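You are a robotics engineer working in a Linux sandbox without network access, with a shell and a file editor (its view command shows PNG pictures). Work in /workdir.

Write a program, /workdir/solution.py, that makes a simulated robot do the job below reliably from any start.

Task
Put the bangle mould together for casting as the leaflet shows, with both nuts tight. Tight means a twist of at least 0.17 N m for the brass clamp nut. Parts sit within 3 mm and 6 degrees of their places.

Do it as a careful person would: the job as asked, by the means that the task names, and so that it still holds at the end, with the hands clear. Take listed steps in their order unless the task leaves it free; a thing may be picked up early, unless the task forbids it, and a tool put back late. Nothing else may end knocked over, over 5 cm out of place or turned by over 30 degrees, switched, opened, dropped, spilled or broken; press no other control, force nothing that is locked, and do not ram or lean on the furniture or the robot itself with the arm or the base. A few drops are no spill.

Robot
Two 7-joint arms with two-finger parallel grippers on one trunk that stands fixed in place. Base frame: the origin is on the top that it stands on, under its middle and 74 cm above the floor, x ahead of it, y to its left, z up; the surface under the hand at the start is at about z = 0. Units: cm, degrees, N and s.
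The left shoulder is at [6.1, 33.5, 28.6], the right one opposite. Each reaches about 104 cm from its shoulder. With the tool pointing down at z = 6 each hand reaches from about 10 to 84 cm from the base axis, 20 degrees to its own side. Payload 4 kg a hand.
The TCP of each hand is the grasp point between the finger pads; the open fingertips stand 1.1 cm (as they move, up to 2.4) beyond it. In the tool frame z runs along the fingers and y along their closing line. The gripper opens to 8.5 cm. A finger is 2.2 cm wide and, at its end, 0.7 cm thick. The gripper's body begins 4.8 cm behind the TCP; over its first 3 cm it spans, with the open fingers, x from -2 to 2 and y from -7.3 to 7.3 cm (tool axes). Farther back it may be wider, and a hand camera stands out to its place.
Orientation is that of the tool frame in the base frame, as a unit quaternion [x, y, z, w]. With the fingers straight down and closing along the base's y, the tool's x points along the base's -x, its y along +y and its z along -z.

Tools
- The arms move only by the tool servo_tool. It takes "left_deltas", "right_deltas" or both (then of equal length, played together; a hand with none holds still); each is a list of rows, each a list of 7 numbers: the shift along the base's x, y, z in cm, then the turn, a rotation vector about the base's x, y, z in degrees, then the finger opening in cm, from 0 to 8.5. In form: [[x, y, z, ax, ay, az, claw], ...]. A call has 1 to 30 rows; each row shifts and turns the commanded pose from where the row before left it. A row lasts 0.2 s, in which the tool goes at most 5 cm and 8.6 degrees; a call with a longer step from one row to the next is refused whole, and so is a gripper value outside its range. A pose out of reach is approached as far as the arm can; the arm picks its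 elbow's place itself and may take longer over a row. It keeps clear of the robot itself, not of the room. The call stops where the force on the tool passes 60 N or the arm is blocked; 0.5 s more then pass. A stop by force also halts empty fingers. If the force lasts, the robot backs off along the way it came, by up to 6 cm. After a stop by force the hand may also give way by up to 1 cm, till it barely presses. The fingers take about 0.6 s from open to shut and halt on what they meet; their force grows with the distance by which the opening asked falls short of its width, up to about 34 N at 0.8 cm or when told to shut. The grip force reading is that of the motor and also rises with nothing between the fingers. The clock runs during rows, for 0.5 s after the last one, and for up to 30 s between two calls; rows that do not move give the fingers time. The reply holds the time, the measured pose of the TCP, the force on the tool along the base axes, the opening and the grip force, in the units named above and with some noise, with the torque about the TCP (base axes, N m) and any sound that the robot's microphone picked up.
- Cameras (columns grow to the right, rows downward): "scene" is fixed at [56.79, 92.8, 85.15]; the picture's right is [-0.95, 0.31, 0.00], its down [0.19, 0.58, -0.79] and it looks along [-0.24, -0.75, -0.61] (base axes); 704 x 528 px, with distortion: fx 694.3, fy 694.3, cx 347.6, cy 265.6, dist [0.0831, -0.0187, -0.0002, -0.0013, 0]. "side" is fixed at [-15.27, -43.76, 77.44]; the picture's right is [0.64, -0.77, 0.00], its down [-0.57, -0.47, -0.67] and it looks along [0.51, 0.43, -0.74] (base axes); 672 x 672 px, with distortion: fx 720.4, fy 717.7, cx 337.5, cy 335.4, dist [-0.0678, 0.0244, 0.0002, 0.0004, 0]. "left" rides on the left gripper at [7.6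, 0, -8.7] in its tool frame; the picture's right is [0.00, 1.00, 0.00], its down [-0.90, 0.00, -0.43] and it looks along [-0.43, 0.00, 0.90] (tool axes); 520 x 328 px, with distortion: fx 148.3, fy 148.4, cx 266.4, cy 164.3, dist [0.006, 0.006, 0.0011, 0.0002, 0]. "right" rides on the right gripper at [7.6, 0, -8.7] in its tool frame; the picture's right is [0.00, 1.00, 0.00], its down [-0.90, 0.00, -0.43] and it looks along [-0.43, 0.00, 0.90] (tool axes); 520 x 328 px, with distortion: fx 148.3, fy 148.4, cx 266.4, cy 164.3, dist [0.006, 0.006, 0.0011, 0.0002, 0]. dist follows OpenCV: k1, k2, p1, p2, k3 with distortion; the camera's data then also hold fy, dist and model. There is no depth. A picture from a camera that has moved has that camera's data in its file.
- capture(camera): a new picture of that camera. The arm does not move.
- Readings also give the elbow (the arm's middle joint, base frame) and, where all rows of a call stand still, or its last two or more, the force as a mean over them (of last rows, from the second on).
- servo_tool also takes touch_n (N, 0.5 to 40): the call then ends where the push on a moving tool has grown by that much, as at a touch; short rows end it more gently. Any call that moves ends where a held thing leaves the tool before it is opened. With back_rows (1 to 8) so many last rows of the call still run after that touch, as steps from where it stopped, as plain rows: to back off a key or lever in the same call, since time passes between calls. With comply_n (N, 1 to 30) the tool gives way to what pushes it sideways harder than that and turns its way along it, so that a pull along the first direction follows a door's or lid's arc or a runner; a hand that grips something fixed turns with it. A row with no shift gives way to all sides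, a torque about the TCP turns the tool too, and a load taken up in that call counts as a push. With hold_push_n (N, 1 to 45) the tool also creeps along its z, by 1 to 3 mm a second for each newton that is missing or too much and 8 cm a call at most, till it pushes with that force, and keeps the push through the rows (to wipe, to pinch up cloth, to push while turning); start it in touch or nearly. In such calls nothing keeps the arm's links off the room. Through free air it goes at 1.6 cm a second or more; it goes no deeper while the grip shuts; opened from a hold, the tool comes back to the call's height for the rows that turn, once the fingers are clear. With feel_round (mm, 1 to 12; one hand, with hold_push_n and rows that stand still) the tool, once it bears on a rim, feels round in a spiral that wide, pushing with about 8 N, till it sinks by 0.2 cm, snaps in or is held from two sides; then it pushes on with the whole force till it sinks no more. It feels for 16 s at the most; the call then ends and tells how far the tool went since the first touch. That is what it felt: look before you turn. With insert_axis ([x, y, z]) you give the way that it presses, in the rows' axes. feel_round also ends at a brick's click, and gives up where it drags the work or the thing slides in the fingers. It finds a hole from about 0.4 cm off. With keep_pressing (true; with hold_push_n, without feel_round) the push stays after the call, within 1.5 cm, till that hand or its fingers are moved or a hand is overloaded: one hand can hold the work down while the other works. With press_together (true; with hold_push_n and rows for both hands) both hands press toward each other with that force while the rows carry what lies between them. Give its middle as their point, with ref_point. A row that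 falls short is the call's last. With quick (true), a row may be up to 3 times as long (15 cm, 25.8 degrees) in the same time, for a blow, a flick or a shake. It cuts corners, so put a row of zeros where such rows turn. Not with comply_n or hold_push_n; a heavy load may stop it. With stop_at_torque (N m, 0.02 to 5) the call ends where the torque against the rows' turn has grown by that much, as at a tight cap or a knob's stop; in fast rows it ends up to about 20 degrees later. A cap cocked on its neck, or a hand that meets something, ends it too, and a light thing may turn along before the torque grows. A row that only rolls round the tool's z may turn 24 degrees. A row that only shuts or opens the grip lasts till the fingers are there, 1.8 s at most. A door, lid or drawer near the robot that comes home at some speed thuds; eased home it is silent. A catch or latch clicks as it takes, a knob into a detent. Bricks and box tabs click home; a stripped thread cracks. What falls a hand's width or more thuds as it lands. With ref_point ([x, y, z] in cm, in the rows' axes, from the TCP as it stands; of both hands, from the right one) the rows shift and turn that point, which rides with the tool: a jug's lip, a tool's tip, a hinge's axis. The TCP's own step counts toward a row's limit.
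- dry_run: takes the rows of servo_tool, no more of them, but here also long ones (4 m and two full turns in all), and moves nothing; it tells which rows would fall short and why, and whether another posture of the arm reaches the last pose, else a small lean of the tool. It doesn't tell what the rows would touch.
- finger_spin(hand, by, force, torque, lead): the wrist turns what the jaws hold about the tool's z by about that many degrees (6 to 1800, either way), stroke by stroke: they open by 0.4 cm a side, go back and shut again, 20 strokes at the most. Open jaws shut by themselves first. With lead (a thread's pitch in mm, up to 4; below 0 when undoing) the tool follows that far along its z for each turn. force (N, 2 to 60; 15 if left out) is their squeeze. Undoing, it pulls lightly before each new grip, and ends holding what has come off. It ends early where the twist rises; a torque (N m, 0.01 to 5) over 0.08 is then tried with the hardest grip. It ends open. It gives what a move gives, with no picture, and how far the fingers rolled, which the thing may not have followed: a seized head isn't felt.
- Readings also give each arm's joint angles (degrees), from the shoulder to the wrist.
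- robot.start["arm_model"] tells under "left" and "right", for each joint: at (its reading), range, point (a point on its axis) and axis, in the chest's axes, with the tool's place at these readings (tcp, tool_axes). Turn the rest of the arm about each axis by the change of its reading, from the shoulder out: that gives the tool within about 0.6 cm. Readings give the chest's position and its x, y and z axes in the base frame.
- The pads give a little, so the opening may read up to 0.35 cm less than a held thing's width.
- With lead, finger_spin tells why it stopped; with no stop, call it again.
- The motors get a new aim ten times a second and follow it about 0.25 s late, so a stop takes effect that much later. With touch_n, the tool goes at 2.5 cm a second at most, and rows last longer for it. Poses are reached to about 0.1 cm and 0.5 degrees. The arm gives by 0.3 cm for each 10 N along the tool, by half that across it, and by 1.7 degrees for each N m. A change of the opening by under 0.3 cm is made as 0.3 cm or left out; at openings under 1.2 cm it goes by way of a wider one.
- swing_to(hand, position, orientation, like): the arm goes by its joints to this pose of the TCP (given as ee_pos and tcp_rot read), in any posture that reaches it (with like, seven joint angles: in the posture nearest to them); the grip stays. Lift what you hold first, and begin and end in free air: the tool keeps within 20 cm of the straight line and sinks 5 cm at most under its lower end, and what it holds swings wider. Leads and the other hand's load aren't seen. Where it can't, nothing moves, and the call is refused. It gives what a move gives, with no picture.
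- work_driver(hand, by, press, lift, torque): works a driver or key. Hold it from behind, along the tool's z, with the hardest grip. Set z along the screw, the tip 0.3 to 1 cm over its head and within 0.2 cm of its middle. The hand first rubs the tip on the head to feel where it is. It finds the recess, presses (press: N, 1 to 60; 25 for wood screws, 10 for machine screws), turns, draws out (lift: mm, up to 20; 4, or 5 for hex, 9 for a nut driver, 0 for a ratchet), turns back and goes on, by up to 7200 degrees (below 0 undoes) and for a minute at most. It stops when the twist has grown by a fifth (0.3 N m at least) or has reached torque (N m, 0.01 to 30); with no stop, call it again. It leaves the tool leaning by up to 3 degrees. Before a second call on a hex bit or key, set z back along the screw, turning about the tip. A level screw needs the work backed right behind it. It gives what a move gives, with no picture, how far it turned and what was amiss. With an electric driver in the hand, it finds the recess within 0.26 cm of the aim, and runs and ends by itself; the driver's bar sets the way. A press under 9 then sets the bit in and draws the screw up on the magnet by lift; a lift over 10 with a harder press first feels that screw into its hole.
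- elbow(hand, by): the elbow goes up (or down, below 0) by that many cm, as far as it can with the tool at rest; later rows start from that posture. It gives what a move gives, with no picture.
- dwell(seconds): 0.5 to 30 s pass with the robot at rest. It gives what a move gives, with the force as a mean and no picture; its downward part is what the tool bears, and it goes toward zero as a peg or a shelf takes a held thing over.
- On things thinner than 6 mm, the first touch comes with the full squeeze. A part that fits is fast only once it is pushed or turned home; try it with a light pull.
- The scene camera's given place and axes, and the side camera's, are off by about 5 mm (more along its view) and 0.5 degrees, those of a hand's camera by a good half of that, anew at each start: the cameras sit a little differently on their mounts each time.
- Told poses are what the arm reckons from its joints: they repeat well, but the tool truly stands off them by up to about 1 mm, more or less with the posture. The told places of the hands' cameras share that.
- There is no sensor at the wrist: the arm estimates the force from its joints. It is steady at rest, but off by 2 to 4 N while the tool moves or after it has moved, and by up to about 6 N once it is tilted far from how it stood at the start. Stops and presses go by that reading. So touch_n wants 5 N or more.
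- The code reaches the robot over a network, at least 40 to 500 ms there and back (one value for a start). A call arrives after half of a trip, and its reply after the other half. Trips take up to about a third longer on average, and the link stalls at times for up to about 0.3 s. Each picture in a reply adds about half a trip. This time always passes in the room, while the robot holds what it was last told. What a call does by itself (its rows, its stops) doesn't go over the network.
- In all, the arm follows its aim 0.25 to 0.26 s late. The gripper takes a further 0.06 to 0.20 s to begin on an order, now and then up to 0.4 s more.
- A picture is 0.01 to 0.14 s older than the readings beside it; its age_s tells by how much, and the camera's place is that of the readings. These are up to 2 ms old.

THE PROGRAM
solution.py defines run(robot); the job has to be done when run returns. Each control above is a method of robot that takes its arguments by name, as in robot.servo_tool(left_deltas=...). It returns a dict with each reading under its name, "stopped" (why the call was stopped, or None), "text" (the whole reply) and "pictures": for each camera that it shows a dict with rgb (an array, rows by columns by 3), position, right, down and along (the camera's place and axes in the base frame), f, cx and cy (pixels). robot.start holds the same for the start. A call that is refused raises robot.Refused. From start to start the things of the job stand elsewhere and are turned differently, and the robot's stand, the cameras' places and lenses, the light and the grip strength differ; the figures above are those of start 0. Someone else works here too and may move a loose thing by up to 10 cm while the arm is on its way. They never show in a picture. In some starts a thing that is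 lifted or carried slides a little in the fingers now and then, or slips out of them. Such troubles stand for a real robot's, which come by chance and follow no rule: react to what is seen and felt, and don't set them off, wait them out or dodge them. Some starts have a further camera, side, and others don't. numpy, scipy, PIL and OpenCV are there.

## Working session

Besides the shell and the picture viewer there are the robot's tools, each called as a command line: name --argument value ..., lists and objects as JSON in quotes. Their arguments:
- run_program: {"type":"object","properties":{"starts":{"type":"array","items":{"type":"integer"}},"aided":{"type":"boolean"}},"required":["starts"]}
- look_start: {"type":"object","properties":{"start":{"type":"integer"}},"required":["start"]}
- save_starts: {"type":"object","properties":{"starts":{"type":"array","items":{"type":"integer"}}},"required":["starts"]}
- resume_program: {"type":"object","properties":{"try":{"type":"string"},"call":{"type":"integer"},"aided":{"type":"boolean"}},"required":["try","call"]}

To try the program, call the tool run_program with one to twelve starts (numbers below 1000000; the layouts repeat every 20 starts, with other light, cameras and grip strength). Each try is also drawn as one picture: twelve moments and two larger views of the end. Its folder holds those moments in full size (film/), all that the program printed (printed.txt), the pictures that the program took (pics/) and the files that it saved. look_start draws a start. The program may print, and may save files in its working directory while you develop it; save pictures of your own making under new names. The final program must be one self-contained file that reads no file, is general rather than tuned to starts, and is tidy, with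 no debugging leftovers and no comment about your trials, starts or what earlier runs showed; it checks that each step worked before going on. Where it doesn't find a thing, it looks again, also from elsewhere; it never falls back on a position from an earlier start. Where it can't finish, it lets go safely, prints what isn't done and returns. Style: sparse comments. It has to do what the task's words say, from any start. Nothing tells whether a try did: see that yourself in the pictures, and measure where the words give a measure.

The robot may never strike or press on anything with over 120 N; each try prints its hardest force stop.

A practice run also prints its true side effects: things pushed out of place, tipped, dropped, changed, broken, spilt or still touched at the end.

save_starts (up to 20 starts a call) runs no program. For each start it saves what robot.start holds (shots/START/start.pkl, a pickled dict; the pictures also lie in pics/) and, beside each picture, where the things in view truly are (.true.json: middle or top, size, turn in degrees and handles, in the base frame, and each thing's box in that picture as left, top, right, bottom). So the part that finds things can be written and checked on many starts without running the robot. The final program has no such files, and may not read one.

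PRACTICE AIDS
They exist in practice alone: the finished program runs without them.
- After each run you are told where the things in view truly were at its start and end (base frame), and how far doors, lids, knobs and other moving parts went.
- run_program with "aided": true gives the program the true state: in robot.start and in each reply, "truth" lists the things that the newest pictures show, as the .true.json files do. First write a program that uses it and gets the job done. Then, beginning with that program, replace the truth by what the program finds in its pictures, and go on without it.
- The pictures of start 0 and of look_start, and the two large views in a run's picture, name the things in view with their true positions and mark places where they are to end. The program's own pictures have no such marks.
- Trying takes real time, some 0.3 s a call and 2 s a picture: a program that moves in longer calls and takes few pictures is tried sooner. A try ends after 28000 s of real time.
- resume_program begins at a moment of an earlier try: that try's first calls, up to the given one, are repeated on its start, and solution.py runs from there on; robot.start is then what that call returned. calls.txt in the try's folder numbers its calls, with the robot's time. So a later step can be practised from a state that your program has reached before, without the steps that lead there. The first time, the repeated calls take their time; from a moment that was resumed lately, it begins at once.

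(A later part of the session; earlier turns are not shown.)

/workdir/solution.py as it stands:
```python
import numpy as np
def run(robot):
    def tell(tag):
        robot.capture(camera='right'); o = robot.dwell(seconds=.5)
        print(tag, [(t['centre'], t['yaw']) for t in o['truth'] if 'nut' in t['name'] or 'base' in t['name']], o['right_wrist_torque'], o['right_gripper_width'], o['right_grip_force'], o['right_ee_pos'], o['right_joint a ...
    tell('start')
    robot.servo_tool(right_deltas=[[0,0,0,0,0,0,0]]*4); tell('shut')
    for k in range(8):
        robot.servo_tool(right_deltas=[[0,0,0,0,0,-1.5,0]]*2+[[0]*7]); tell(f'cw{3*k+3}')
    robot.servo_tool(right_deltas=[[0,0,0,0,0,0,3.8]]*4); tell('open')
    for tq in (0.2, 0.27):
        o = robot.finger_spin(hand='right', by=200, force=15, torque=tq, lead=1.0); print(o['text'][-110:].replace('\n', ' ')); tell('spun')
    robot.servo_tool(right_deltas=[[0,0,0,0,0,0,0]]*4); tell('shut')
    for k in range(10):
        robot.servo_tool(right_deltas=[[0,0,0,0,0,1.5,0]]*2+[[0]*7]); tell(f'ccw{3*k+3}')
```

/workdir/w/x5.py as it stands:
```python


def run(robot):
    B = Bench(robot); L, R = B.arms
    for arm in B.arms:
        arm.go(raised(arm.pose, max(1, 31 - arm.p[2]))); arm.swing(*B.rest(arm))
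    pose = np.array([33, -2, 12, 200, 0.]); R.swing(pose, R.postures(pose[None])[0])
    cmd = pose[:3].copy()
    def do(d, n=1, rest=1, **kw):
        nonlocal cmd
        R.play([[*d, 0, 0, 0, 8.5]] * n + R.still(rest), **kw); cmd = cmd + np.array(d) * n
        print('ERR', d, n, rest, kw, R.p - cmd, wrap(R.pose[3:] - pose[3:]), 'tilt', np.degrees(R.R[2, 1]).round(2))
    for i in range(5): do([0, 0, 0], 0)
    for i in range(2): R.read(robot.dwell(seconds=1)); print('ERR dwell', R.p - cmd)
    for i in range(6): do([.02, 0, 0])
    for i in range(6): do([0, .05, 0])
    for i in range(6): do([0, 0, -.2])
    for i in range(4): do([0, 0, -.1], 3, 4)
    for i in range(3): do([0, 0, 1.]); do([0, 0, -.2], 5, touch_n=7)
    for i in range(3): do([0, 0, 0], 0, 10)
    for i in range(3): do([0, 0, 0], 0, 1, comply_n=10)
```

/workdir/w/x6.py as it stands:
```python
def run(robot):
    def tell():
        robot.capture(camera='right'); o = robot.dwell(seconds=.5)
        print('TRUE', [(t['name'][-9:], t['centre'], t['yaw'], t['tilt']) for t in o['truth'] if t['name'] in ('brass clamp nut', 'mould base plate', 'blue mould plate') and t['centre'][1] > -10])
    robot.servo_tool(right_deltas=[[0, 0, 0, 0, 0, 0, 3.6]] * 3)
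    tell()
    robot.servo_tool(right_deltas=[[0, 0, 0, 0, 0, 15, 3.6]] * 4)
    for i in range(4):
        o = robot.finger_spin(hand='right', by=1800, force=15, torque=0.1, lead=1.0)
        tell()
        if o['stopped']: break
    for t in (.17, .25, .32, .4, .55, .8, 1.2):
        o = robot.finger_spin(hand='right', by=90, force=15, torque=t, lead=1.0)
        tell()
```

View /workdir/start0/pics/000_scene.png

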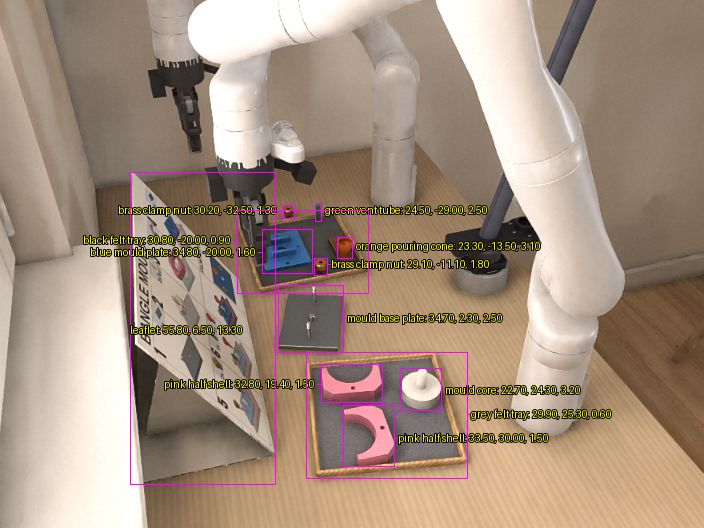

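```bash
cd /workdir; ls w | tail -60; cat w/dbg.py; cat w/s.sh w/n.sh w/p.sh w/ed.py w/off.py w/st.py w/grab.py w/replay.py; ls runs/020_start46; cat runs/020_start46/printed.txt | tail -30
```

```text
ed.py
grab.py
head.py
layouts.pkl
m003.pkl
m_scene0.png
m_scene1.png
m_side0.png
m_side1.png
mont.py
n.sh
nospin.py
o1.txt
o2.txt
off.py
p.sh
replay.py
s.sh
st
st.py
states.pkl
t1.py
t10.py
t11.py
t12.py
t13.py
t14.py
t15.py
t16.py
t17.py
t18.py
t19.py
t2.py
t20.py
t21.py
t22.py
t23.py
t24.py
t25.py
t26.py
t27.py
t28.py
t29.py
t3.py
t30.py
t31.py
t4.py
t5.py
t6.py
t7.py
t8.py
t9.py
tab.py
vis.py
x3.py
x4.py
x5.py
x6.py
x7.py
x8.py


_log = open('debug.txt', 'w', buffering=1)
def note(*a):
    print(*a, file=_log)


class Spy:
    def __init__(self, robot):
        self._r = robot; self.start = robot.start; self.Refused = robot.Refused; self.log = [('start', {}, self.slim(robot.start))]
    def slim(self, o):
        o = dict(o); o['pictures'] = {k: {a: b for a, b in v.items() if a != 'rgb'} for k, v in o.get('pictures', {}).items()}; return o
    def __getattr__(self, name):
        def call(**kw):
            o = getattr(self._r, name)(**kw)
            self.log.append((name, kw, self.slim(o)))
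            h = kw.get('hand') or ('left' if 'left_deltas' in kw else 'right')
            if 't' in o:
                extra = [l for l in o['text'].split('\n') if not l.startswith(('t:', 'left_', 'right_', 'chest', 'left joints', 'right joints'))]
                note(f"  #{len(self.log) - 1} {o['t']} {name} {h[0]}", {k: v for k, v in kw.items() if 'deltas' not in k and k not in ('hand', 'like', 'orientation')} or '', o[h + '_ee_pos'], 'F', o[h + '_contact_force'], 'T', o[h + '_wrist_torque'], 'w', o[h + '_gripper_width'], o[h + '_grip_force'], 'J', [round(j) for j in o[h + '_joint angles']], *extra)
            else:
                note(f"  #{len(self.log) - 1} {name} {kw if name == 'capture' else o['text']}")
            return o
        return call
    def save(self):
        import pickle
        pickle.dump(self.log, open('log.pkl', 'wb'))


_run = run
def run(robot):
    np.set_printoptions(suppress=True, precision=2, linewidth=160)
    spy = Spy(robot)
    try:
        _run(spy)
    finally:
        spy.save()
#!/bin/bash
# compact story of a run
w/n.sh $1 "TROUBLE\|PICK\|lowered\|pressed\|CHANGED\|SPIN\|calib\|nut \[" 400 | python3 -c "
import sys,re
out=[];last=None
for l in sys.stdin:
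    w=l.split();n,t=w[0],w[1];r=' '.join(w[2:])
    if w[2]=='PICK':
        m=re.search(r'PICK (.*) (left|right) \[(.*?)\]',r);g=m[3].split();s=f'\n{n} {t} {m[1]} {m[2][0]} {float(g[0]):.0f},{float(g[1]):.0f} y{float(g[3]):.0f} l{float(g[4]):.0f}'+' RELAY'*('RELAY' in r)
    elif w[2]=='lowered': s=f'{float(w[4]):.1f}' if w[3]!='0' else f'L:{float(w[4]):.1f}'
    elif w[2]=='pressed': s=f'P:{float(w[4]):.2f}'
    elif w[2]=='TROUBLE': s=n+' !'+r[8:70]
    elif 'CHANGED' in r: s=n+' CH'+r[7:r.index('CHANGED')]
    elif w[2]=='SPIN': s=f'\n{n} {t} SPIN {w[3]}'
    elif w[2]=='calib': s='cal '+w[3][0]+' %.2f'%float(w[-1])
    elif w[2]=='nut': s='N'+r[3:]
    else: continue
    if s!=last or w[2]=='lowered': out.append(s)
    last=s
print(' '.join(out))"
#!/bin/bash
# notes only
awk '/^  #/{n=$1; if ($2!="capture") t=$2; next}{print n, t, $0}' runs/$1*/debug.txt | sed 's/  */ /g' | grep -a "${2:-.}" | cut -c1-${3:-190}
#!/bin/bash
# usage: p.sh run [from-pattern] [width]
sed -n "/${2:-PICK}/,\$p" runs/$1*/debug.txt | grep -v "capture" | sed -e 's/ T \[[^]]*\]//' -e "s/{'position[^}]*}//" -e 's/servo_tool //' -e 's/ J \[[^]]*\]//' -e 's/(.* hand): the force on the tool changed.*/TOUCH/' | cut -c1-${3:-200}
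def sub(p,*pairs):
    s=open(p).read()
    for a,b in zip(pairs[::2],pairs[1::2]):
        assert s.count(a)==1,(p,a,s.count(a))
        s=s.replace(a,b)
    open(p,'w').write(s)
def between(p,a,b,new):
    s=open(p).read();assert s.count(a)==1,(a,s.count(a));i=s.index(a);j=s.index(b,i+1) if b else len(s)
    open(p,'w').write(s[:i]+new+s[j:])
import sys,glob,pickle,json,types,os,time
for _f in 'a_motion b_vision c_parts d_plan e_find f_job'.split(): exec(open(f'src/{_f}.py').read())
np.set_printoptions(suppress=True,precision=3,linewidth=170)
def load(run,mounts=None):
    d=glob.glob(f'runs/{run}*')[0] if '_' not in run else 'runs/'+run
    log=pickle.load(open(d+'/log.pkl','rb'))
    rob=types.SimpleNamespace(start=log[0][2]);arms={}
    for h in('left','right'):
        a=arms[h]=Arm(rob,h)
        for l in open(d+('/debug.txt' if os.path.exists(d+'/debug.txt') else '/printed.txt')):
            if l.startswith('calib '+h): a.mount=np.array(l.split('[')[1].split(']')[0].split(),float);a.calibrated=True
    files=[f for f in sorted(glob.glob(d+'/pics/*.png'),key=lambda f:int(f.split('/')[-1].split('_')[0])) if '/000_' not in f];V={}
    files=files[-sum(len(o['pictures']) for _,_,o in log[1:]):]
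    for i,(name,kw,o) in enumerate(log[1:],1):
        if 't' in o:
            for a in arms.values(): a.read(o)
        for cam,pic in o['pictures'].items():
            f=files.pop(0)
            if cam in arms:
                pic=dict(pic,rgb=cv2.imread(f)[...,::-1]);v=View(arms[cam],pic);v.name=f'{i}';v.call=i;v.truth=o.get('truth');v.pic=pic;V[i]=v
    return arms,V,log
def draw(v,bodies,sc=3,crop=None,hand=False,at=None):
    im=v.rgb[...,::-1].astype(np.uint8).copy()
    if hand: im[~v.clear]=im[~v.clear]//2+np.array([90,0,0],np.uint8)
    im=cv2.resize(im,None,fx=sc,fy=sc,interpolation=cv2.INTER_CUBIC);U=[]
    for b in bodies:
        P,T=b.shape.outline((v.camera()[0]-b.p)@b.R);uv=(v.project(b.at(P))+.5)*sc-.5;U.append(uv)
        for u in uv: cv2.circle(im,tuple(np.round(u*16).astype(int).tolist()),14,(255,0,255) if len(U)%2 else (255,255,0),-1,cv2.LINE_AA,4)
    if crop:
        c=(np.vstack(U).min(0)+np.vstack(U).max(0))/2 if at is None else v.project(np.array(at,float))*sc;im=cv2.getRectSubPix(im,(crop,crop),(float(round(c[0])),float(round(c[1]))))
    cv2.putText(im,v.name,(3,14),0,.5,(0,0,255),1);return im
def rect(v,o,ex,ey,w,h,ppc=60,grid=1):
    a=np.arange(-w/2,w/2,1/ppc);b=np.arange(h/2,-h/2,-1/ppc);A,B=np.meshgrid(a,b)
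    uv=v.project(np.array(o,float)+A[...,None]*np.array(ex)+B[...,None]*np.array(ey)).astype(np.float32)
    im=np.clip(cv2.remap(v.rgb,uv,None,cv2.INTER_CUBIC),0,255)[...,::-1].astype(np.uint8).copy()
    if grid:
        for i in np.arange(-20,20,grid):
            for j in np.arange(-20,20,grid):
                cv2.drawMarker(im,(int(round((i+w/2)*ppc)),int(round((h/2-j)*ppc))),(255,255,0) if i and j else (255,0,255),cv2.MARKER_CROSS,5,1)
    cv2.putText(im,v.name,(3,14),0,.5,(0,0,255),1);return im
def sidev(v,o,axis,w,h,ppc=80,grid=.5):
    axis=np.array(axis,float);ex=unit(np.cross(o-v.camera()[0],axis));return rect(v,o,ex,axis,w,h,ppc,grid)
def tile(ims,cols,out='w/a.png'):
    H=max(i.shape[0] for i in ims);W=max(i.shape[1] for i in ims)
    ims=[cv2.copyMakeBorder(i,0,H-i.shape[0],0,W-i.shape[1],0) for i in ims]
    while len(ims)%cols: ims.append(ims[0]*0)
    cv2.imwrite(out,np.vstack([np.hstack(ims[i:i+cols]) for i in range(0,len(ims),cols)]))
def tune(make,x0,bodies,names,sc=5,crop=300):
    def cost(x):
        c=0;sh=make(x)
        for b,vs in bodies:
            for v in vs:
                P,T=sh.outline((v.camera()[0]-b.p)@b.R);t,n,f,s=v.edges(b.at(P),T@b.R.T,3,sh.channels)
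                r=((v.project(b.at(P))-t)*n).sum(1);c+=np.mean(np.where(f,np.log1p((r/.6)**2),2.5)[s])
        return c
    x=np.array(x0,float)
    for it in range(4):
        for b,vs in bodies: b.shape=make(x);fit([b],vs,(4,3,2))
        for i in range(len(x)):
            d=np.array([-.1,-.05,-.02,0,.02,.05,.1])/(1+(it>=2));x[i]+=d[np.argmin([cost(x+np.eye(len(x))[i]*k) for k in d])]
    print(dict(zip(names.split(),x.round(3).tolist())),[(b.p,round(b.match,2)) for b,_ in bodies])
    return [draw(v,[b],sc,crop) for b,vs in bodies for v in vs]
K={'mould base plate':BASE,'mould core':CORE,'pink half shell':SHELL,'blue mould plate':PLATE,'brass clamp nut':NUT,'green vent tube':VENT,'orange pouring cone':CONE}
def topart(t):
    k=K[t['name']];R=turn([0,0,t['yaw']]);c=np.array(t['centre'],float)
    if t['tilt']>20: R=turn([0,0,t['yaw']+90])@turn([0,t['tilt'],0])
    return Part(k,c-R@[2.9*(k is SHELL),0,t['size'][2]/2],R)
LAY=pickle.load(open('w/layouts.pkl','rb'))
def truth(n): return [topart(t) for t in LAY[n%20] if t['name'] in K]
def survey(n): return load(f'01{4 if n<30 else 5}_start{n}')
note=print
def crop(v,at,sc=3,w=520,h=440):
    im=cv2.getRectSubPix(cv2.resize(v.rgb[...,::-1].astype(np.uint8),None,fx=sc,fy=sc,interpolation=cv2.INTER_CUBIC),(w,h),tuple(float(x) for x in v.project(np.array(at,float))*sc));cv2.putText(im,v.name,(3,14),0,.5,(0,0,255),1);return im
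exec(open('w/off.py').read())
def note(*a): pass
KN={k.name:k for k in K.values()}
def state(name):
    s=pickle.load(open(f'w/st/{name}.pkl','rb'));job=Job(types.SimpleNamespace(start=s['start']))
    for n,p,R,f,sh in s['parts']:
        q=Part(KN[n],p,R);q.fitted,q.shifted=f,sh;job.parts.append(q)
    for a,d in zip(job.arms,s['arms']):
        L=d.pop('load');vars(a).update(d)
        if L: a.load=Load.__new__(Load);vars(a.load).update(L);a.load.part=job.parts[L['i']];a.load.kind=a.load.part.kind
    job.front,job.sides,job.vacated=s['front'],s['sides'],s['vacated'];return job
# grab.py RUN CALL : save the job's state after that call, by replaying the run with its own code
import sys;exec(open('w/replay.py').read())
run,upto=sys.argv[1],int(sys.argv[2]);g,job=replay(run,upto)
S=dict(start=job.robot.start,front=job.front,sides=job.sides,vacated=job.vacated,
 parts=[(p.kind.name,p.p,p.R,p.fitted,p.shifted) for p in job.parts],
 arms=[dict({k:v for k,v in vars(a).items() if k not in('robot','load')},load=a.load and dict({k:v for k,v in vars(a.load).items() if k not in('part','kind')},i=job.parts.index(a.load.part))) for a in job.arms])
os.makedirs('w/st',exist_ok=True);pickle.dump(S,open(f'w/st/{run}_{upto}.pkl','wb'))
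import sys,glob,pickle,types,os,time
class Done(BaseException): pass
class Replay:
    class Refused(Exception): pass
    def __init__(s,run,upto=10**9):
        d='runs/'+run;s.log=pickle.load(open(d+'/log.pkl','rb'));s.start=s.log[0][2];s.i=0;s.upto=upto
        f=[f for f in sorted(glob.glob(d+'/pics/*.png'),key=lambda f:int(f.split('/')[-1].split('_')[0])) if '/000_' not in f]
        s.files=f[-sum(len(o['pictures']) for _,_,o in s.log[1:]):]
    def __getattr__(s,name):
        def call(**kw):
            import cv2
            s.i+=1
            if s.i>=len(s.log) or s.i>s.upto: raise Done('end')
            n,k,o=s.log[s.i]
            if n!=name: raise Done(f'mismatch {s.i} {n} {name}')
            o=dict(o);o['pictures']={c:dict(p,rgb=cv2.imread(s.files.pop(0))[...,::-1]) for c,p in o['pictures'].items()}
            return o
        return call
def replay(run,upto=10**9,own=True,quiet=True):
    g={}
    src=open(f'runs/{run}/solution.py').read().split("_log = open('debug.txt'")[0] if own else ''.join(open(f).read() for f in sorted(glob.glob('src/*.py')))
    exec(compile(src,'sol','exec'),g);g['np'].set_printoptions(suppress=True,precision=2,linewidth=170)
    r=Replay(run,upto);g['note']=(lambda *a:None) if quiet else (lambda *a:print(r.i,*a));job=g['Job'](r)
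    try: job.assemble()
    except (Done,g['Trouble']) as e: print('stopped',r.i,repr(e))
    return g,job
calls.txt
debug.txt
film
film.png
log.pkl
pics
printed.txt
solution.py
The mould is put together and both nuts are tight.
```

```bash
cd /workdir; ls start0/pics shots | head -30; python - <<'E'
import cv2,json,numpy as np
im=cv2.imread('shots/0/pics/000_side.png') if __import__('os').path.exists('shots/0/pics/000_side.png') else None
print(None if im is None else im.shape)
E
ls pics | head; cat w/x8.py | head -60; cat w/t31.py
```

```text
shots:
0
1
10
11
12
13
14
15
16
17
18
19
2
3
4
5
6
7
8
9

start0/pics:
000_left.json
000_left.png
000_right.json
000_right.png
000_scene.json
000_scene.png
000_side.json
(672, 672, 3)


def run(robot):
    B = Bench(robot)
    for arm in B.arms:
        arm.go(raised(arm.pose, max(1, 31 - arm.p[2]))); arm.swing(*B.rest(arm))
    for arm in B.arms:
        B.look(arm)
        for y in (19, 4):
            pose = np.array([26, y * arm.sign, 22, 180, 0.]); arm.swing(pose, arm.postures(pose[None])[0]); B.look(arm)
        if arm.sign > 0: arm.swing(*B.rest(arm))
    robot.dwell(seconds=.5)
exec(open('w/off.py').read())
a,V,log=load('019_start45');vs=[V[k] for k in sorted(V)[:6]]
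for v in vs: v.clear=~v.hand()
src=open('src/e_find.py').read().replace('[:count + 1]])','[:12]],sep="\\n")');exec(src)
t=time.time();locate(NUT,vs,WORK_AREA,SURFACES,2);print(time.time()-t)
st=[v.stencil(NUT) for v in vs];print(list(colour_spots(NUT,st,WORK_AREA,3)))
g=polish(Part(NUT,[16.3,-5.8,.5],np.eye(3)),vs,st);print(g.p,g.rating,g.match,g.cover)
tile([draw(v,[g],5,300) for v in vs]+[draw(v,[g],5,300) for v in st],6)
```

```bash
cd /workdir; for r in 020_start44 020_start45 020_start46 020_start49 020_start51; do echo == $r; grep -a "finger_spin\|SPIN\|   nut" runs/$r/debug.txt | sed 's/head pan.*\]//' | cut -c1-520; done
```

```text
== 020_start44
== 020_start45
SPIN right [ 27.47  11.43   8.46 -30.79   0.  ] [64.06 39.28  0.   94.5  -0.   46.22 85.16]
   nut [0.13 0.07 0.06] 4.498566416608307 0.52
  #257 531.3 finger_spin r {'by': 1800, 'force': 15, 'torque': 0.27, 'lead': 1.0} [27.59, 11.52, 8.49] F [-1.2, 0.4, -0.8] T [-0.03, -0.22, 0.07] w 3.55 0.2 J [92, 45, 45, 96, -38, 54, -173] fingers rolled: 1010.0 strokes: 6
  #259 601.7 finger_spin r {'by': 1800, 'force': 15, 'torque': 0.27, 'lead': 1.0} [27.52, 11.5, 8.23] F [-1.1, 0.4, -0.5] T [-0.08, -0.18, 0.17] w 3.55 0.0 J [90, 45, 42, 96, -36, 53, -175] fingers rolled: 900.0 strokes: 6
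  #261 640.9 finger_spin r {'by': 1800, 'force': 15, 'torque': 0.27, 'lead': 1.0} [27.5, 11.49, 8.18] F [-2.2, 0.2, -0.6] T [-0.07, -0.25, 0.13] w 3.59 0.0 J [68, 39, 5, 95, -4, 46, -64] fingers rolled: 258.0 strokes: 4 stopped: the twist at the wrist rose to the torque asked for
   nut [-0.   -0.02 -0.66] 3.8433008000533424 0.51
SPIN right [ 22.25   3.17   8.48 -29.19   0.  ] [ 65.62  30.31   0.   113.85  -0.    35.84  85.2 ]
   nut [0.12 0.07 0.02] 4.473471709902283 0.56
  #309 780.9 finger_spin r {'by': 1800, 'force': 15, 'torque': 0.27, 'lead': 1.0} [22.31, 3.3, 8.2] F [-2.1, -0.2, 0.5] T [0.02, -0.25, 0.22] w 3.71 0.1 J [91, 34, 36, 115, -31, 40, -135] fingers rolled: 970.0 strokes: 6
  #311 854.3 finger_spin r {'by': 1800, 'force': 15, 'torque': 0.27, 'lead': 1.0} [22.33, 3.22, 8.31] F [-2.0, -1.2, -0.2] T [0.19, -0.31, 0.15] w 3.74 0.0 J [97, 36, 44, 116, -36, 42, -170] fingers rolled: 940.0 strokes: 6
  #313 892.2 finger_spin r {'by': 1800, 'force': 15, 'torque': 0.27, 'lead': 1.0} [22.29, 3.17, 8.22] F [-1.5, 0.9, -1.2] T [-0.13, -0.23, 0.14] w 3.55 0.0 J [67, 30, 1, 115, 0, 34, -50] fingers rolled: 258.0 strokes: 4 stopped: the twist at the wrist rose to the torque asked for
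   nut [-0.   -0.02 -0.57] 3.9065616182671103 0.54
SPIN right [ 27.54  11.33   7.87 -30.91   0.  ] [63.93 39.78  0.   94.91 -0.   45.31 85.16]
   nut [0.04 0.06 0.05] 3.8911025873018006 0.49
  #330 998.0 finger_spin r {'by': 1800, 'force': 15, 'torque': 0.27, 'lead': 1.0} [27.53, 11.44, 8.18] F [-2.2, 0.1, 0.3] T [-0.15, -0.38, 0.22] w 3.78 0.2 J [94, 48, 50, 96, -42, 57, -169] fingers rolled: 818.0 strokes: 7 stopped: the twist at the wrist rose to the torque asked for
SPIN right [ 27.59  11.45   7.92 -30.9    0.  ] [63.95 39.87  0.   94.6  -0.   45.53 85.16]
SPIN right [ 27.59  11.45   7.92 -30.9    0.  ] [63.95 39.87  0.   94.6  -0.   45.53 85.16]
SPIN right [ 27.59  11.45   7.92 -30.9    0.  ] [63.95 39.87  0.   94.6  -0.   45.53 85.16]
SPIN right [ 27.59  11.45   7.92 -30.9    0.  ] [63.95 39.87  0.   94.6  -0.   45.53 85.16]
SPIN right [ 27.59  11.45   7.92 -30.9    0.  ] [63.95 39.87  0.   94.6  -0.   45.53 85.16]
SPIN right [ 27.59  11.45   7.92 -30.9    0.  ] [63.95 39.87  0.   94.6  -0.   45.53 85.16]
SPIN right [ 27.59  11.45   7.92 -30.9    0.  ] [63.95 39.87  0.   94.6  -0.   45.53 85.16]
SPIN right [ 27.59  11.45   7.92 -30.9    0.  ] [63.95 39.87  0.   94.6  -0.   45.53 85.16]
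SPIN right [ 27.59  11.45   7.92 -30.9    0.  ] [63.95 39.87  0.   94.6  -0.   45.53 85.16]
SPIN right [ 27.59  11.45   7.92 -30.9    0.  ] [63.95 39.87  0.   94.6  -0.   45.53 85.16]
SPIN right [ 27.59  11.45   7.92 -30.9    0.  ] [63.95 39.87  0.   94.6  -0.   45.53 85.16]
== 020_start46
SPIN right [ 37.44   5.8    8.47 -44.02   0.  ] [50.82 39.83  0.   93.22  0.   46.95 85.17]
   nut [ 0.14 -0.01  0.05] 4.49716217818097 0.50
  #254 601.6 finger_spin r {'by': 1800, 'force': 15, 'torque': 0.27, 'lead': 1.0} [37.63, 5.78, 8.48] F [-0.4, -0.4, 0.7] T [0.03, -0.08, 0.02] w 3.71 0.2 J [78, 46, 46, 95, -39, 56, -172] fingers rolled: 1010.0 strokes: 6
  #256 673.6 finger_spin r {'by': 1800, 'force': 15, 'torque': 0.27, 'lead': 1.0} [37.53, 5.78, 8.26] F [-1.9, 0.0, 1.0] T [-0.05, -0.15, -0.01] w 3.53 0.1 J [78, 46, 45, 95, -38, 55, -175] fingers rolled: 900.0 strokes: 6
  #258 719.6 finger_spin r {'by': 1800, 'force': 15, 'torque': 0.27, 'lead': 1.0} [37.61, 5.77, 8.15] F [-0.1, 1.2, -0.5] T [-0.19, 0.03, -0.03] w 3.53 0.1 J [59, 40, 12, 94, -11, 46, -73] fingers rolled: 284.0 strokes: 5 stopped: the twist at the wrist rose to the torque asked for
   nut [ 0.01 -0.02 -0.62] 3.8814422792658556 0.48
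SPIN right [ 27.69   4.92   8.49 -34.77   0.  ] [ 60.05  33.86   0.   106.09   0.    40.05  85.19]
   nut [0.06 0.03 0.12] 4.592728115690468 0.57
  #308 885.2 finger_spin r {'by': 1800, 'force': 15, 'torque': 0.27, 'lead': 1.0} [27.7, 4.9, 8.35] F [0.0, -0.8, 0.8] T [-0.05, -0.04, -0.01] w 3.53 0.0 J [93, 42, 51, 108, -43, 51, -175] fingers rolled: 1020.0 strokes: 6
  #310 957.4 finger_spin r {'by': 1800, 'force': 15, 'torque': 0.27, 'lead': 1.0} [27.78, 4.96, 8.19] F [-0.3, -1.3, 1.5] T [0.05, -0.01, 0.01] w 3.53 0.1 J [93, 43, 52, 107, -43, 52, -175] fingers rolled: 900.0 strokes: 6
  #312 996.1 finger_spin r {'by': 1800, 'force': 15, 'torque': 0.27, 'lead': 1.0} [27.74, 4.93, 8.18] F [-0.2, -0.8, 0.1] T [-0.05, -0.08, -0.13] w 3.53 0.0 J [66, 34, 8, 106, -8, 40, -55] fingers rolled: 258.0 strokes: 4 stopped: the twist at the wrist rose to the torque asked for
   nut [ 0.02 -0.04 -0.65] 3.9388306707685 0.56
SPIN right [ 37.53   5.75   7.91 -44.13   0.  ] [50.71 40.37  0.   93.45  0.   46.18 85.17]
   nut [-0.04 -0.01  0.02] 3.8996269048270302 0.52
  #329 1042.8 finger_spin r {'by': 1800, 'force': 15, 'torque': 0.27, 'lead': 1.0} [37.53, 5.75, 8.09] F [0.6, 0.1, 0.1] T [-0.07, 0.08, -0.1] w 3.71 0.0 J [56, 40, 8, 93, -7, 47, 54] fingers rolled: 36.0 strokes: 2 stopped: the twist at the wrist rose to the torque asked for
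   nut [0.01 0.02 0.01] 3.9059137225932727 0.52
== 020_start49
SPIN right [ 31.8   13.98   8.65 -33.77   0.  ] [61.08 43.48  0.   84.91 -0.01 51.61 85.16]
   nut [ 0.04  0.   -0.02] 4.605381045989956 0.45
  #221 444.7 finger_spin r {'by': 1800, 'force': 15, 'torque': 0.27, 'lead': 1.0} [31.82, 13.99, 8.46] F [0.4, -0.4, 0.8] T [0.13, 0.01, 0.07] w 3.8 0.1 J [84, 48, 40, 87, -35, 58, -167] fingers rolled: 1000.0 strokes: 6
  #223 517.5 finger_spin r {'by': 1800, 'force': 15, 'torque': 0.27, 'lead': 1.0} [31.77, 13.98, 8.28] F [0.5, -0.5, 0.6] T [0.12, -0.17, 0.14] w 3.8 0.1 J [83, 48, 39, 86, -33, 58, -170] fingers rolled: 900.0 strokes: 6
  #225 564.2 finger_spin r {'by': 1800, 'force': 15, 'torque': 0.27, 'lead': 1.0} [31.79, 13.99, 8.28] F [1.0, -1.3, 0.0] T [0.26, 0.08, 0.07] w 3.75 0.0 J [68, 44, 12, 86, -11, 51, -84] fingers rolled: 270.0 strokes: 5 stopped: the twist at the wrist rose to the torque asked for
   nut [ 0.02  0.02 -0.67] 3.9402576119276786 0.47
SPIN right [ 22.04  15.33   8.63 -23.35   0.  ] [71.49 40.72  0.   90.97 -0.01 48.32 85.17]
   nut [-0.02  0.01  0.05] 4.650769483406686 0.43
  #277 706.8 finger_spin r {'by': 1800, 'force': 15, 'torque': 0.27, 'lead': 1.0} [22.06, 15.34, 8.67] F [0.1, -0.4, 0.6] T [0.03, -0.16, 0.09] w 3.56 0.0 J [85, 42, 23, 92, -20, 50, -108] fingers rolled: 930.0 strokes: 6
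  #279 767.4 finger_spin r {'by': 1800, 'force': 15, 'torque': 0.27, 'lead': 1.0} [22.12, 15.29, 8.53] F [0.0, -0.8, 0.1] T [0.25, -0.22, 0.02] w 3.56 0.1 J [94, 45, 37, 92, -32, 54, -168] fingers rolled: 790.0 strokes: 5
  #281 819.0 finger_spin r {'by': 1800, 'force': 15, 'torque': 0.27, 'lead': 1.0} [22.13, 15.27, 8.27] F [-0.7, -0.6, 0.3] T [0.12, -0.24, -0.01] w 3.56 0.1 J [73, 41, 3, 92, -2, 48, -63] fingers rolled: 464.0 strokes: 5 stopped: the twist at the wrist rose to the torque asked for
   nut [-0.01 -0.01 -0.55] 4.101870004191065 0.43
SPIN right [ 31.83  14.     7.97 -33.78   0.  ] [61.07 44.11  0.   85.15 -0.01 50.75 85.16]
   nut [-0.03 -0.01  0.06] 3.999408727307961 0.45
  #298 882.9 finger_spin r {'by': 1800, 'force': 15, 'torque': 0.27, 'lead': 1.0} [31.88, 13.99, 8.12] F [-0.1, -1.2, 0.3] T [0.14, -0.16, 0.09] w 3.61 0.0 J [75, 45, 24, 86, -21, 54, -48] fingers rolled: 303.0 strokes: 5 stopped: the twist at the wrist rose to the torque asked for
   nut [ 0.01 -0.   -0.01] 3.986450268614021 0.47
== 020_start51
SPIN right [ 21.71   2.75   8.5  -28.72   0.  ] [ 66.07  29.74   0.   114.94  -0.    35.31  85.2 ]
   nut [ 0.12 -0.04  0.03] 4.505164719348505 0.54
  #223 552.4 finger_spin r {'by': 1800, 'force': 15, 'torque': 0.27, 'lead': 1.0} [21.76, 2.66, 8.36] F [-2.1, -1.2, 1.7] T [0.17, -0.54, 0.26] w 3.8 0.1 J [89, 32, 33, 116, -28, 39, -127] fingers rolled: 960.0 strokes: 6
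  #225 613.1 finger_spin r {'by': 1800, 'force': 15, 'torque': 0.27, 'lead': 1.0} [21.73, 2.69, 8.18] F [-1.0, -1.5, 1.1] T [0.14, -0.37, 0.23] w 3.76 0.1 J [98, 36, 45, 117, -37, 42, -170] fingers rolled: 770.0 strokes: 5
  #227 665.5 finger_spin r {'by': 1800, 'force': 15, 'torque': 0.27, 'lead': 1.0} [21.79, 2.62, 8.05] F [-1.8, 2.5, 0.3] T [-0.23, -0.31, 0.11] w 3.76 0.0 J [70, 30, 6, 116, -6, 33, -66] fingers rolled: 450.0 strokes: 5 stopped: the twist at the wrist rose to the torque asked for
   nut [ 0.02  0.   -0.64] 3.8617162865622765 0.54
SPIN left [  16.     10.71    8.5  -130.83    0.  ] [  65.51   17.72    0.    140.58    0.     21.69 -114.67]
   nut [-0.01 -0.02  0.03] 4.496240528172612 0.60
  #278 831.1 finger_spin l {'by': 1800, 'force': 15, 'torque': 0.27, 'lead': 1.0} [16.07, 10.7, 8.35] F [-2.2, -1.0, -1.0] T [0.08, -0.31, 0.07] w 3.76 0.0 J [15, 42, -74, 140, 62, 47, 124] fingers rolled: 1030.0 strokes: 6
  #280 891.9 finger_spin l {'by': 1800, 'force': 15, 'torque': 0.27, 'lead': 1.0} [16.18, 10.82, 8.14] F [-0.6, -0.1, -0.2] T [-0.04, -0.04, 0.08] w 3.72 0.0 J [12, 58, -89, 139, 68, 65, 176] fingers rolled: 780.0 strokes: 5
  #282 933.5 finger_spin l {'by': 1800, 'force': 15, 'torque': 0.27, 'lead': 1.0} [16.17, 10.81, 8.05] F [-0.8, 0.0, 1.1] T [0.11, -0.02, 0.08] w 3.65 0.1 J [13, 47, -79, 140, 65, 52, 131] fingers rolled: 329.0 strokes: 4 stopped: the twist at the wrist rose to the torque asked for
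   nut [ 0.06  0.01 -0.51] 3.9863994499861604 0.64
SPIN right [ 21.79   2.83   7.89 -28.78   0.  ] [ 66.01  30.59   0.   115.06  -0.    34.35  85.2 ]
   nut [-0.01  0.    0.01] 3.8714278340946504 0.50
  #301 996.5 finger_spin r {'by': 1800, 'force': 15, 'torque': 0.27, 'lead': 1.0} [21.75, 2.72, 8.08] F [-1.1, 0.1, 2.1] T [-0.01, -0.3, 0.23] w 3.65 0.1 J [64, 30, -3, 115, 3, 34, 77] fingers rolled: 1.0 strokes: 2 stopped: the twist at the wrist rose to the torque asked for
   nut [-0.    0.01  0.  ] 3.875461349903285 0.52
```

View /workdir/start0/pics/000_side.png

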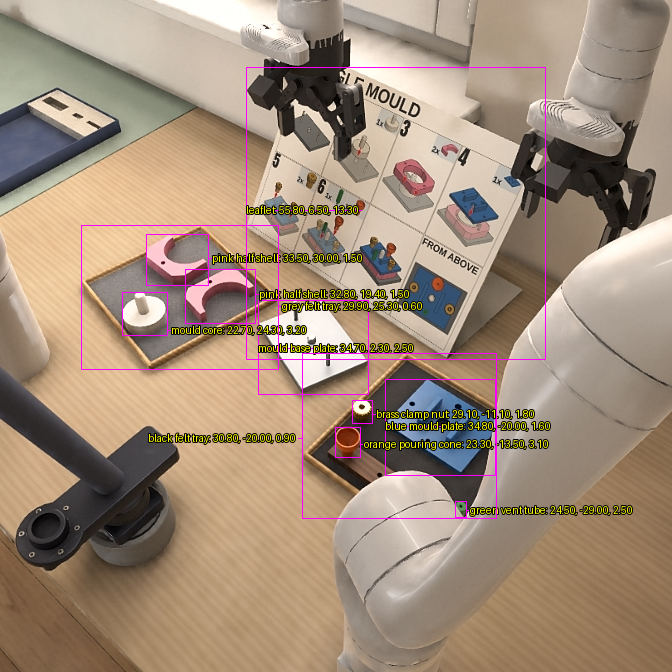

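```bash
cd /workdir; cat solution.py | sed -n '/^def run/,$p' | head -120; cat runs/021_start45/printed.txt | cut -c1-250 | head -80; for f in w/x3.py w/x4.py w/x5.py w/x6.py w/x7.py; do echo "## $f"; wc -l $f; done; cat runs/01[0-3]*/printed.txt | grep -a -i "spin\|roll\|nut" | cut -c1-300 | head -60
```

```text
def run(robot):
    def tell(tag):
        robot.capture(camera='right'); o = robot.dwell(seconds=.5)
        print(tag, [(t['centre'], t['yaw']) for t in o['truth'] if 'nut' in t['name'] or 'base' in t['name']], o['right_wrist_torque'], o['right_gripper_width'], o['right_grip_force'], o['right_ee_pos'], o['right_joint angles'][6])
    tell('start')
    robot.servo_tool(right_deltas=[[0,0,0,0,0,0,0]]*4); tell('shut')
    for k in range(8):
        robot.servo_tool(right_deltas=[[0,0,0,0,0,-1.5,0]]*2+[[0]*7]); tell(f'cw{3*k+3}')
    robot.servo_tool(right_deltas=[[0,0,0,0,0,0,3.8]]*4); tell('open')
    for tq in (0.2, 0.27):
        o = robot.finger_spin(hand='right', by=200, force=15, torque=tq, lead=1.0); print(o['text'][-110:].replace('\n', ' ')); tell('spun')
    robot.servo_tool(right_deltas=[[0,0,0,0,0,0,0]]*4); tell('shut')
    for k in range(10):
        robot.servo_tool(right_deltas=[[0,0,0,0,0,1.5,0]]*2+[[0]*7]); tell(f'ccw{3*k+3}')
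start [([24.9, 7.3, 2.5], -122.0), ([27.5, 11.5, 5.3], 112.0), ([22.3, 3.2, 5.3], 39.0)] [-0.15, -0.27, 0.4] 3.82 0.0 [27.59, 11.47, 8.06] 82.9
shut [([24.9, 7.3, 2.5], -122.0), ([27.5, 11.5, 5.3], 112.0), ([22.3, 3.2, 5.3], 39.0)] [-0.15, -0.32, 0.35] 2.5 19.6 [27.59, 11.47, 8.06] 82.8
cw3 [([24.9, 7.3, 2.5], -122.0), ([27.5, 11.5, 5.3], 112.0), ([22.3, 3.2, 5.3], 39.0)] [-0.23, -0.28, 0.22] 2.46 20.1 [27.6, 11.45, 8.06] 80.5
cw6 [([24.9, 7.3, 2.5], -122.0), ([27.5, 11.5, 5.3], 112.0), ([22.3, 3.2, 5.3], 39.0)] [-0.01, -0.31, 0.24] 2.42 19.5 [27.58, 11.47, 8.06] 78.1
cw9 [([24.9, 7.3, 2.5], -122.0), ([27.5, 11.5, 5.3], 112.0), ([22.3, 3.2, 5.3], 39.0)] [0.22, -0.31, 0.2] 2.42 19.0 [27.62, 11.44, 8.06] 75.7
cw12 [([24.9, 7.3, 2.5], -122.0), ([27.5, 11.5, 5.3], 112.0), ([22.3, 3.2, 5.3], 39.0)] [-0.24, -0.43, 0.08] 2.3 20.2 [27.6, 11.45, 8.06] 73.3
cw15 [([24.9, 7.3, 2.5], -122.0), ([27.5, 11.5, 5.3], 112.0), ([22.3, 3.2, 5.3], 39.0)] [-0.1, -0.21, 0.25] 2.3 19.7 [27.61, 11.44, 8.06] 71.3
cw18 [([24.9, 7.3, 2.5], -122.0), ([27.5, 11.5, 5.3], 112.0), ([22.3, 3.2, 5.3], 39.0)] [-0.17, -0.2, 0.4] 2.38 19.6 [27.61, 11.44, 8.06] 68.7
cw21 [([24.9, 7.3, 2.5], -122.0), ([27.5, 11.5, 5.3], 112.0), ([22.3, 3.2, 5.3], 39.0)] [-0.18, -0.37, 0.31] 2.42 20.0 [27.58, 11.47, 8.05] 66.2
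cw24 [([24.9, 7.3, 2.5], -122.0), ([27.5, 11.5, 5.3], 111.0), ([22.3, 3.2, 5.3], 39.0)] [-0.09, -0.15, 0.41] 2.42 19.5 [27.6, 11.44, 8.05] 63.9
open [([24.9, 7.3, 2.5], -122.0), ([27.5, 11.5, 5.3], 111.0), ([22.3, 3.2, 5.3], 39.0)] [-0.09, -0.2, 0.23] 3.82 0.1 [27.6, 11.44, 8.05] 63.9
 0.01, 28.58] chest axes: [[1.0, 0.0, 0.0], [0.0, 1.0, 0.0], [0.0, 0.0, 1.0]] fingers rolled: 200.0 strokes: 3
spun [([24.9, 7.3, 2.5], -122.0), ([27.5, 11.5, 5.3], 111.0), ([22.3, 3.2, 5.3], 39.0)] [-0.03, -0.13, 0.03] 3.71 0.2 [27.64, 11.42, 8.02] -117.1
 0.01, 28.58] chest axes: [[1.0, 0.0, 0.0], [0.0, 1.0, 0.0], [0.0, 0.0, 1.0]] fingers rolled: 200.0 strokes: 3
spun [([24.9, 7.3, 2.5], -122.0), ([27.5, 11.5, 5.3], 110.0), ([22.3, 3.2, 5.3], 39.0)] [-0.01, -0.24, 0.16] 3.74 0.1 [27.63, 11.46, 7.99] -133.8
shut [([24.9, 7.3, 2.5], -122.0), ([27.5, 11.5, 5.3], 110.0), ([22.3, 3.2, 5.3], 39.0)] [0.19, 0.07, 0.14] 2.3 19.8 [27.56, 11.48, 7.98] -133.7
ccw3 [([24.9, 7.3, 2.5], -122.0), ([27.5, 11.5, 5.3], 111.0), ([22.3, 3.2, 5.3], 39.0)] [-0.05, -0.56, 0.0] 2.3 20.1 [27.57, 11.5, 7.98] -131.7
ccw6 [([24.9, 7.3, 2.5], -122.0), ([27.5, 11.5, 5.3], 111.0), ([22.3, 3.2, 5.3], 39.0)] [-0.08, -0.47, -0.02] 2.38 19.5 [27.57, 11.48, 7.97] -129.2
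ccw9 [([24.9, 7.3, 2.5], -122.0), ([27.5, 11.5, 5.3], 112.0), ([22.3, 3.2, 5.3], 39.0)] [-0.2, -0.19, -0.02] 2.42 19.6 [27.57, 11.45, 7.96] -126.8
ccw12 [([24.9, 7.3, 2.5], -122.0), ([27.5, 11.5, 5.3], 112.0), ([22.3, 3.2, 5.3], 39.0)] [-0.13, -0.47, 0.07] 2.46 20.3 [27.57, 11.45, 7.96] -124.6
ccw15 [([24.9, 7.3, 2.5], -122.0), ([27.5, 11.5, 5.3], 112.0), ([22.3, 3.2, 5.3], 39.0)] [-0.19, -0.54, 0.12] 2.46 20.2 [27.57, 11.5, 7.95] -122.1
ccw18 [([24.9, 7.3, 2.5], -122.0), ([27.5, 11.5, 5.3], 113.0), ([22.3, 3.2, 5.3], 39.0)] [-0.33, 0.06, 0.09] 2.5 20.0 [27.57, 11.47, 7.94] -119.9
ccw21 [([24.9, 7.3, 2.5], -122.0), ([27.5, 11.5, 5.3], 113.0), ([22.3, 3.2, 5.3], 39.0)] [-0.09, -0.31, 0.04] 2.5 20.4 [27.57, 11.46, 7.94] -117.7
ccw24 [([24.9, 7.3, 2.5], -122.0), ([27.5, 11.5, 5.3], 113.0), ([22.3, 3.2, 5.3], 39.0)] [-0.38, -0.14, 0.09] 2.5 20.0 [27.56, 11.46, 7.96] -115.0
ccw27 [([24.9, 7.3, 2.5], -122.0), ([27.5, 11.5, 5.3], 113.0), ([22.3, 3.2, 5.3], 39.0)] [-0.13, -0.36, 0.09] 2.5 19.4 [27.58, 11.44, 7.97] -112.5
ccw30 [([24.9, 7.3, 2.5], -122.0), ([27.5, 11.5, 5.3], 113.0), ([22.3, 3.2, 5.3], 39.0)] [-0.02, -0.22, 0.08] 2.5 19.8 [27.55, 11.48, 7.98] -109.8
## w/x3.py
32 w/x3.py
## w/x4.py
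147 w/x4.py
## w/x5.py
21 w/x5.py
## w/x6.py
14 w/x6.py
## w/x7.py
139 w/x7.py
[('base', array([37.2, -1.5,  0. ])), ('core', array([29.6 , 21.  ,  0.55])), ('half shell', array([39.8, 29.1,  0.5])), ('half shell', array([39.8, 12.9,  0.5])), ('plate', array([ 39.8, -25. ,   0.5])), ('pouring cone', array([ 28.3, -18.5,   1. ])), ('vent tube', array([ 31.3, -22.4,   0.5])), ('
PICK nut right [ 31.9  -27.     4.53 240.     0.  ] [ 12.74  27.14   0.   139.28   0.03  13.59  47.23]
PLACE nut [ 36.1    3.3    7.99 285.    -0.21] [50.05 37.57  0.   99.45 -0.25 42.86 55.13]
  #2 359.1 finger_spin r {'by': 1800, 'force': 20, 'torque': 0.22, 'lead': 0.8} [36.13, 3.37, 8.39] F [0.6, -1.1, -0.1] T [0.33, 0.21, 0.03] w 3.81 0.0 J [80, 44, 48, 101, -40, 53, -171] fingers rolled: 980.0 strokes: 6
  #4 431.0 finger_spin r {'by': 1800, 'force': 20, 'torque': 0.22, 'lead': 0.8} [36.11, 3.36, 8.08] F [1.9, -2.3, -0.7] T [0.55, 0.21, 0.02] w 3.71 0.0 J [80, 44, 46, 101, -38, 52, -173] fingers rolled: 900.0 strokes: 6
  #6 469.5 finger_spin r {'by': 1800, 'force': 20, 'torque': 0.22, 'lead': 0.8} [36.12, 3.35, 7.9] F [1.7, -0.8, 0.1] T [0.29, 0.17, 0.25] w 3.53 0.0 J [66, 39, 22, 100, -18, 45, -101] fingers rolled: 310.0 strokes: 4 stopped: the twist at the wrist rose to the torque asked for
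TRUE [('ase plate', [37.2, -1.5, 2.5], 103.0, 0), ('uld plate', [37.2, -1.5, 4.3], -77.0, 0), ('clamp nut', [36.1, 3.3, 5.9], -160.0, 0)]
  #5 363.6 finger_spin r {'by': 1800, 'force': 15, 'torque': 0.1, 'lead': 1.0} [36.15, 3.3, 8.22] F [0.4, -1.0, 0.8] T [0.39, -0.03, 0.04] w 3.71 0.1 J [77, 43, 43, 101, -37, 51, -162] fingers rolled: 1030.0 strokes: 6
TRUE [('ase plate', [37.2, -1.5, 2.5], 103.0, 0), ('uld plate', [37.2, -1.5, 4.3], -77.0, 0), ('clamp nut', [36.1, 3.3, 5.6], -122.0, 0)]
  #8 434.4 finger_spin r {'by': 1800, 'force': 15, 'torque': 0.1, 'lead': 1.0} [36.1, 3.3, 7.91] F [1.4, -1.7, -0.2] T [0.3, 0.05, 0.16] w 3.53 0.0 J [79, 44, 45, 101, -39, 51, -172] fingers rolled: 910.0 strokes: 6
TRUE [('ase plate', [37.2, -1.5, 2.5], 103.0, 0), ('uld plate', [37.2, -1.5, 4.3], -77.0, 0), ('clamp nut', [36.1, 3.3, 5.4], 47.0, 0)]
  #11 470.1 finger_spin r {'by': 1800, 'force': 15, 'torque': 0.1, 'lead': 1.0} [36.21, 3.31, 7.84] F [1.0, -1.6, 0.6] T [0.33, 0.13, 0.03] w 3.53 0.1 J [54, 38, 5, 100, -4, 42, -53] fingers rolled: 193.0 strokes: 4 stopped: the twist at the wrist rose to the torque asked for
TRUE [('ase plate', [37.2, -1.5, 2.5], 103.0, 0), ('uld plate', [37.2, -1.5, 4.3], -77.0, 0), ('clamp nut', [36.1, 3.3, 5.3], -164.0, 0)]
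  #14 482.9 finger_spin r {'by': 90, 'force': 15, 'torque': 0.17, 'lead': 1.0} [36.2, 3.31, 7.83] F [1.1, -0.4, -0.3] T [0.28, 0.06, -0.2] w 3.53 0.1 J [55, 38, 7, 100, -6, 43, -60] fingers rolled: 2.0 strokes: 2 stopped: the twist at the wrist rose to the torque asked for
TRUE [('ase plate', [37.2, -1.5, 2.5], 103.0, 0), ('uld plate', [37.2, -1.5, 4.3], -77.0, 0), ('clamp nut', [36.1, 3.3, 5.3], -173.0, 0)]
  #17 496.0 finger_spin r {'by': 90, 'force': 15, 'torque': 0.25, 'lead': 1.0} [36.17, 3.31, 7.82] F [0.7, -1.6, -0.1] T [0.42, -0.12, 0.03] w 3.53 0.0 J [57, 38, 10, 100, -9, 43, -69] fingers rolled: 8.0 strokes: 2 stopped: the twist at the wrist rose to the torque asked for
TRUE [('ase plate', [37.2, -1.5, 2.5], 103.0, 0), ('uld plate', [37.2, -1.5, 4.3], -77.0, 0), ('clamp nut', [36.1, 3.3, 5.3], 176.0, 0)]
  #20 508.6 finger_spin r {'by': 90, 'force': 15, 'torque': 0.32, 'lead': 1.0} [36.14, 3.3, 7.8] F [0.8, -0.5, -0.7] T [0.13, -0.1, -0.09] w 3.53 0.0 J [58, 38, 12, 100, -10, 43, -73] fingers rolled: 1.0 strokes: 2 stopped: the twist at the wrist rose to the torque asked for
TRUE [('ase plate', [37.2, -1.5, 2.5], 103.0, 0), ('uld plate', [37.2, -1.5, 4.3], -77.0, 0), ('clamp nut', [36.1, 3.3, 5.3], 172.0, 0)]
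  #23 521.2 finger_spin r {'by': 90, 'force': 15, 'torque': 0.4, 'lead': 1.0} [36.1, 3.33, 7.77] F [2.0, -1.2, -0.8] T [0.5, 0.45, -0.17] w 3.53 0.0 J [59, 38, 13, 100, -11, 43, -75] fingers rolled: 1.0 strokes: 2 stopped: the twist at the wrist rose to the torque asked for
TRUE [('ase plate', [37.2, -1.5, 2.5], 103.0, 0), ('uld plate', [37.2, -1.5, 4.3], -77.0, 0), ('clamp nut', [36.1, 3.3, 5.3], 171.0, 0)]
  #26 530.8 finger_spin r {'by': 90, 'force': 15, 'torque': 0.55, 'lead': 1.0} [36.16, 3.37, 7.77] F [1.8, -1.9, 0.2] T [0.31, 0.27, 0.1] w 3.53 0.1 J [74, 42, 37, 100, -32, 49, -146] fingers rolled: 90.0 strokes: 2
TRUE [('ase plate', [37.2, -1.5, 2.5], 103.0, 0), ('uld plate', [37.2, -1.5, 4.3], -77.0, 0), ('clamp nut', [36.1, 3.3, 5.3], 170.0, 0)]
  #29 545.7 finger_spin r {'by': 90, 'force': 15, 'torque': 0.8, 'lead': 1.0} [36.19, 3.35, 7.82] F [-0.4, -0.7, -0.9] T [0.23, -0.12, 0.06] w 3.57 0.1 J [78, 44, 44, 100, -38, 52, -171] fingers rolled: 90.0 strokes: 2
TRUE [('ase plate', [37.2, -1.5, 2.5], 103.0, 0), ('uld plate', [37.2, -1.5, 4.3], -77.0, 0), ('clamp nut', [36.1, 3.3, 5.3], 170.0, 0)]
  #32 567.9 finger_spin r {'by': 90, 'force': 15, 'torque': 1.2, 'lead': 1.0} [36.12, 3.31, 7.84] F [1.7, -1.1, -0.8] T [0.25, 0.14, -0.03] w 3.71 0.0 J [73, 42, 37, 100, -32, 49, -146] fingers rolled: 90.0 strokes: 2
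TRUE [('ase plate', [37.2, -1.5, 2.5], 103.0, 0), ('uld plate', [37.2, -1.4, 4.3], -77.0, 0), ('clamp nut', [36.1, 3.3, 5.3], 169.0, 0)]
```

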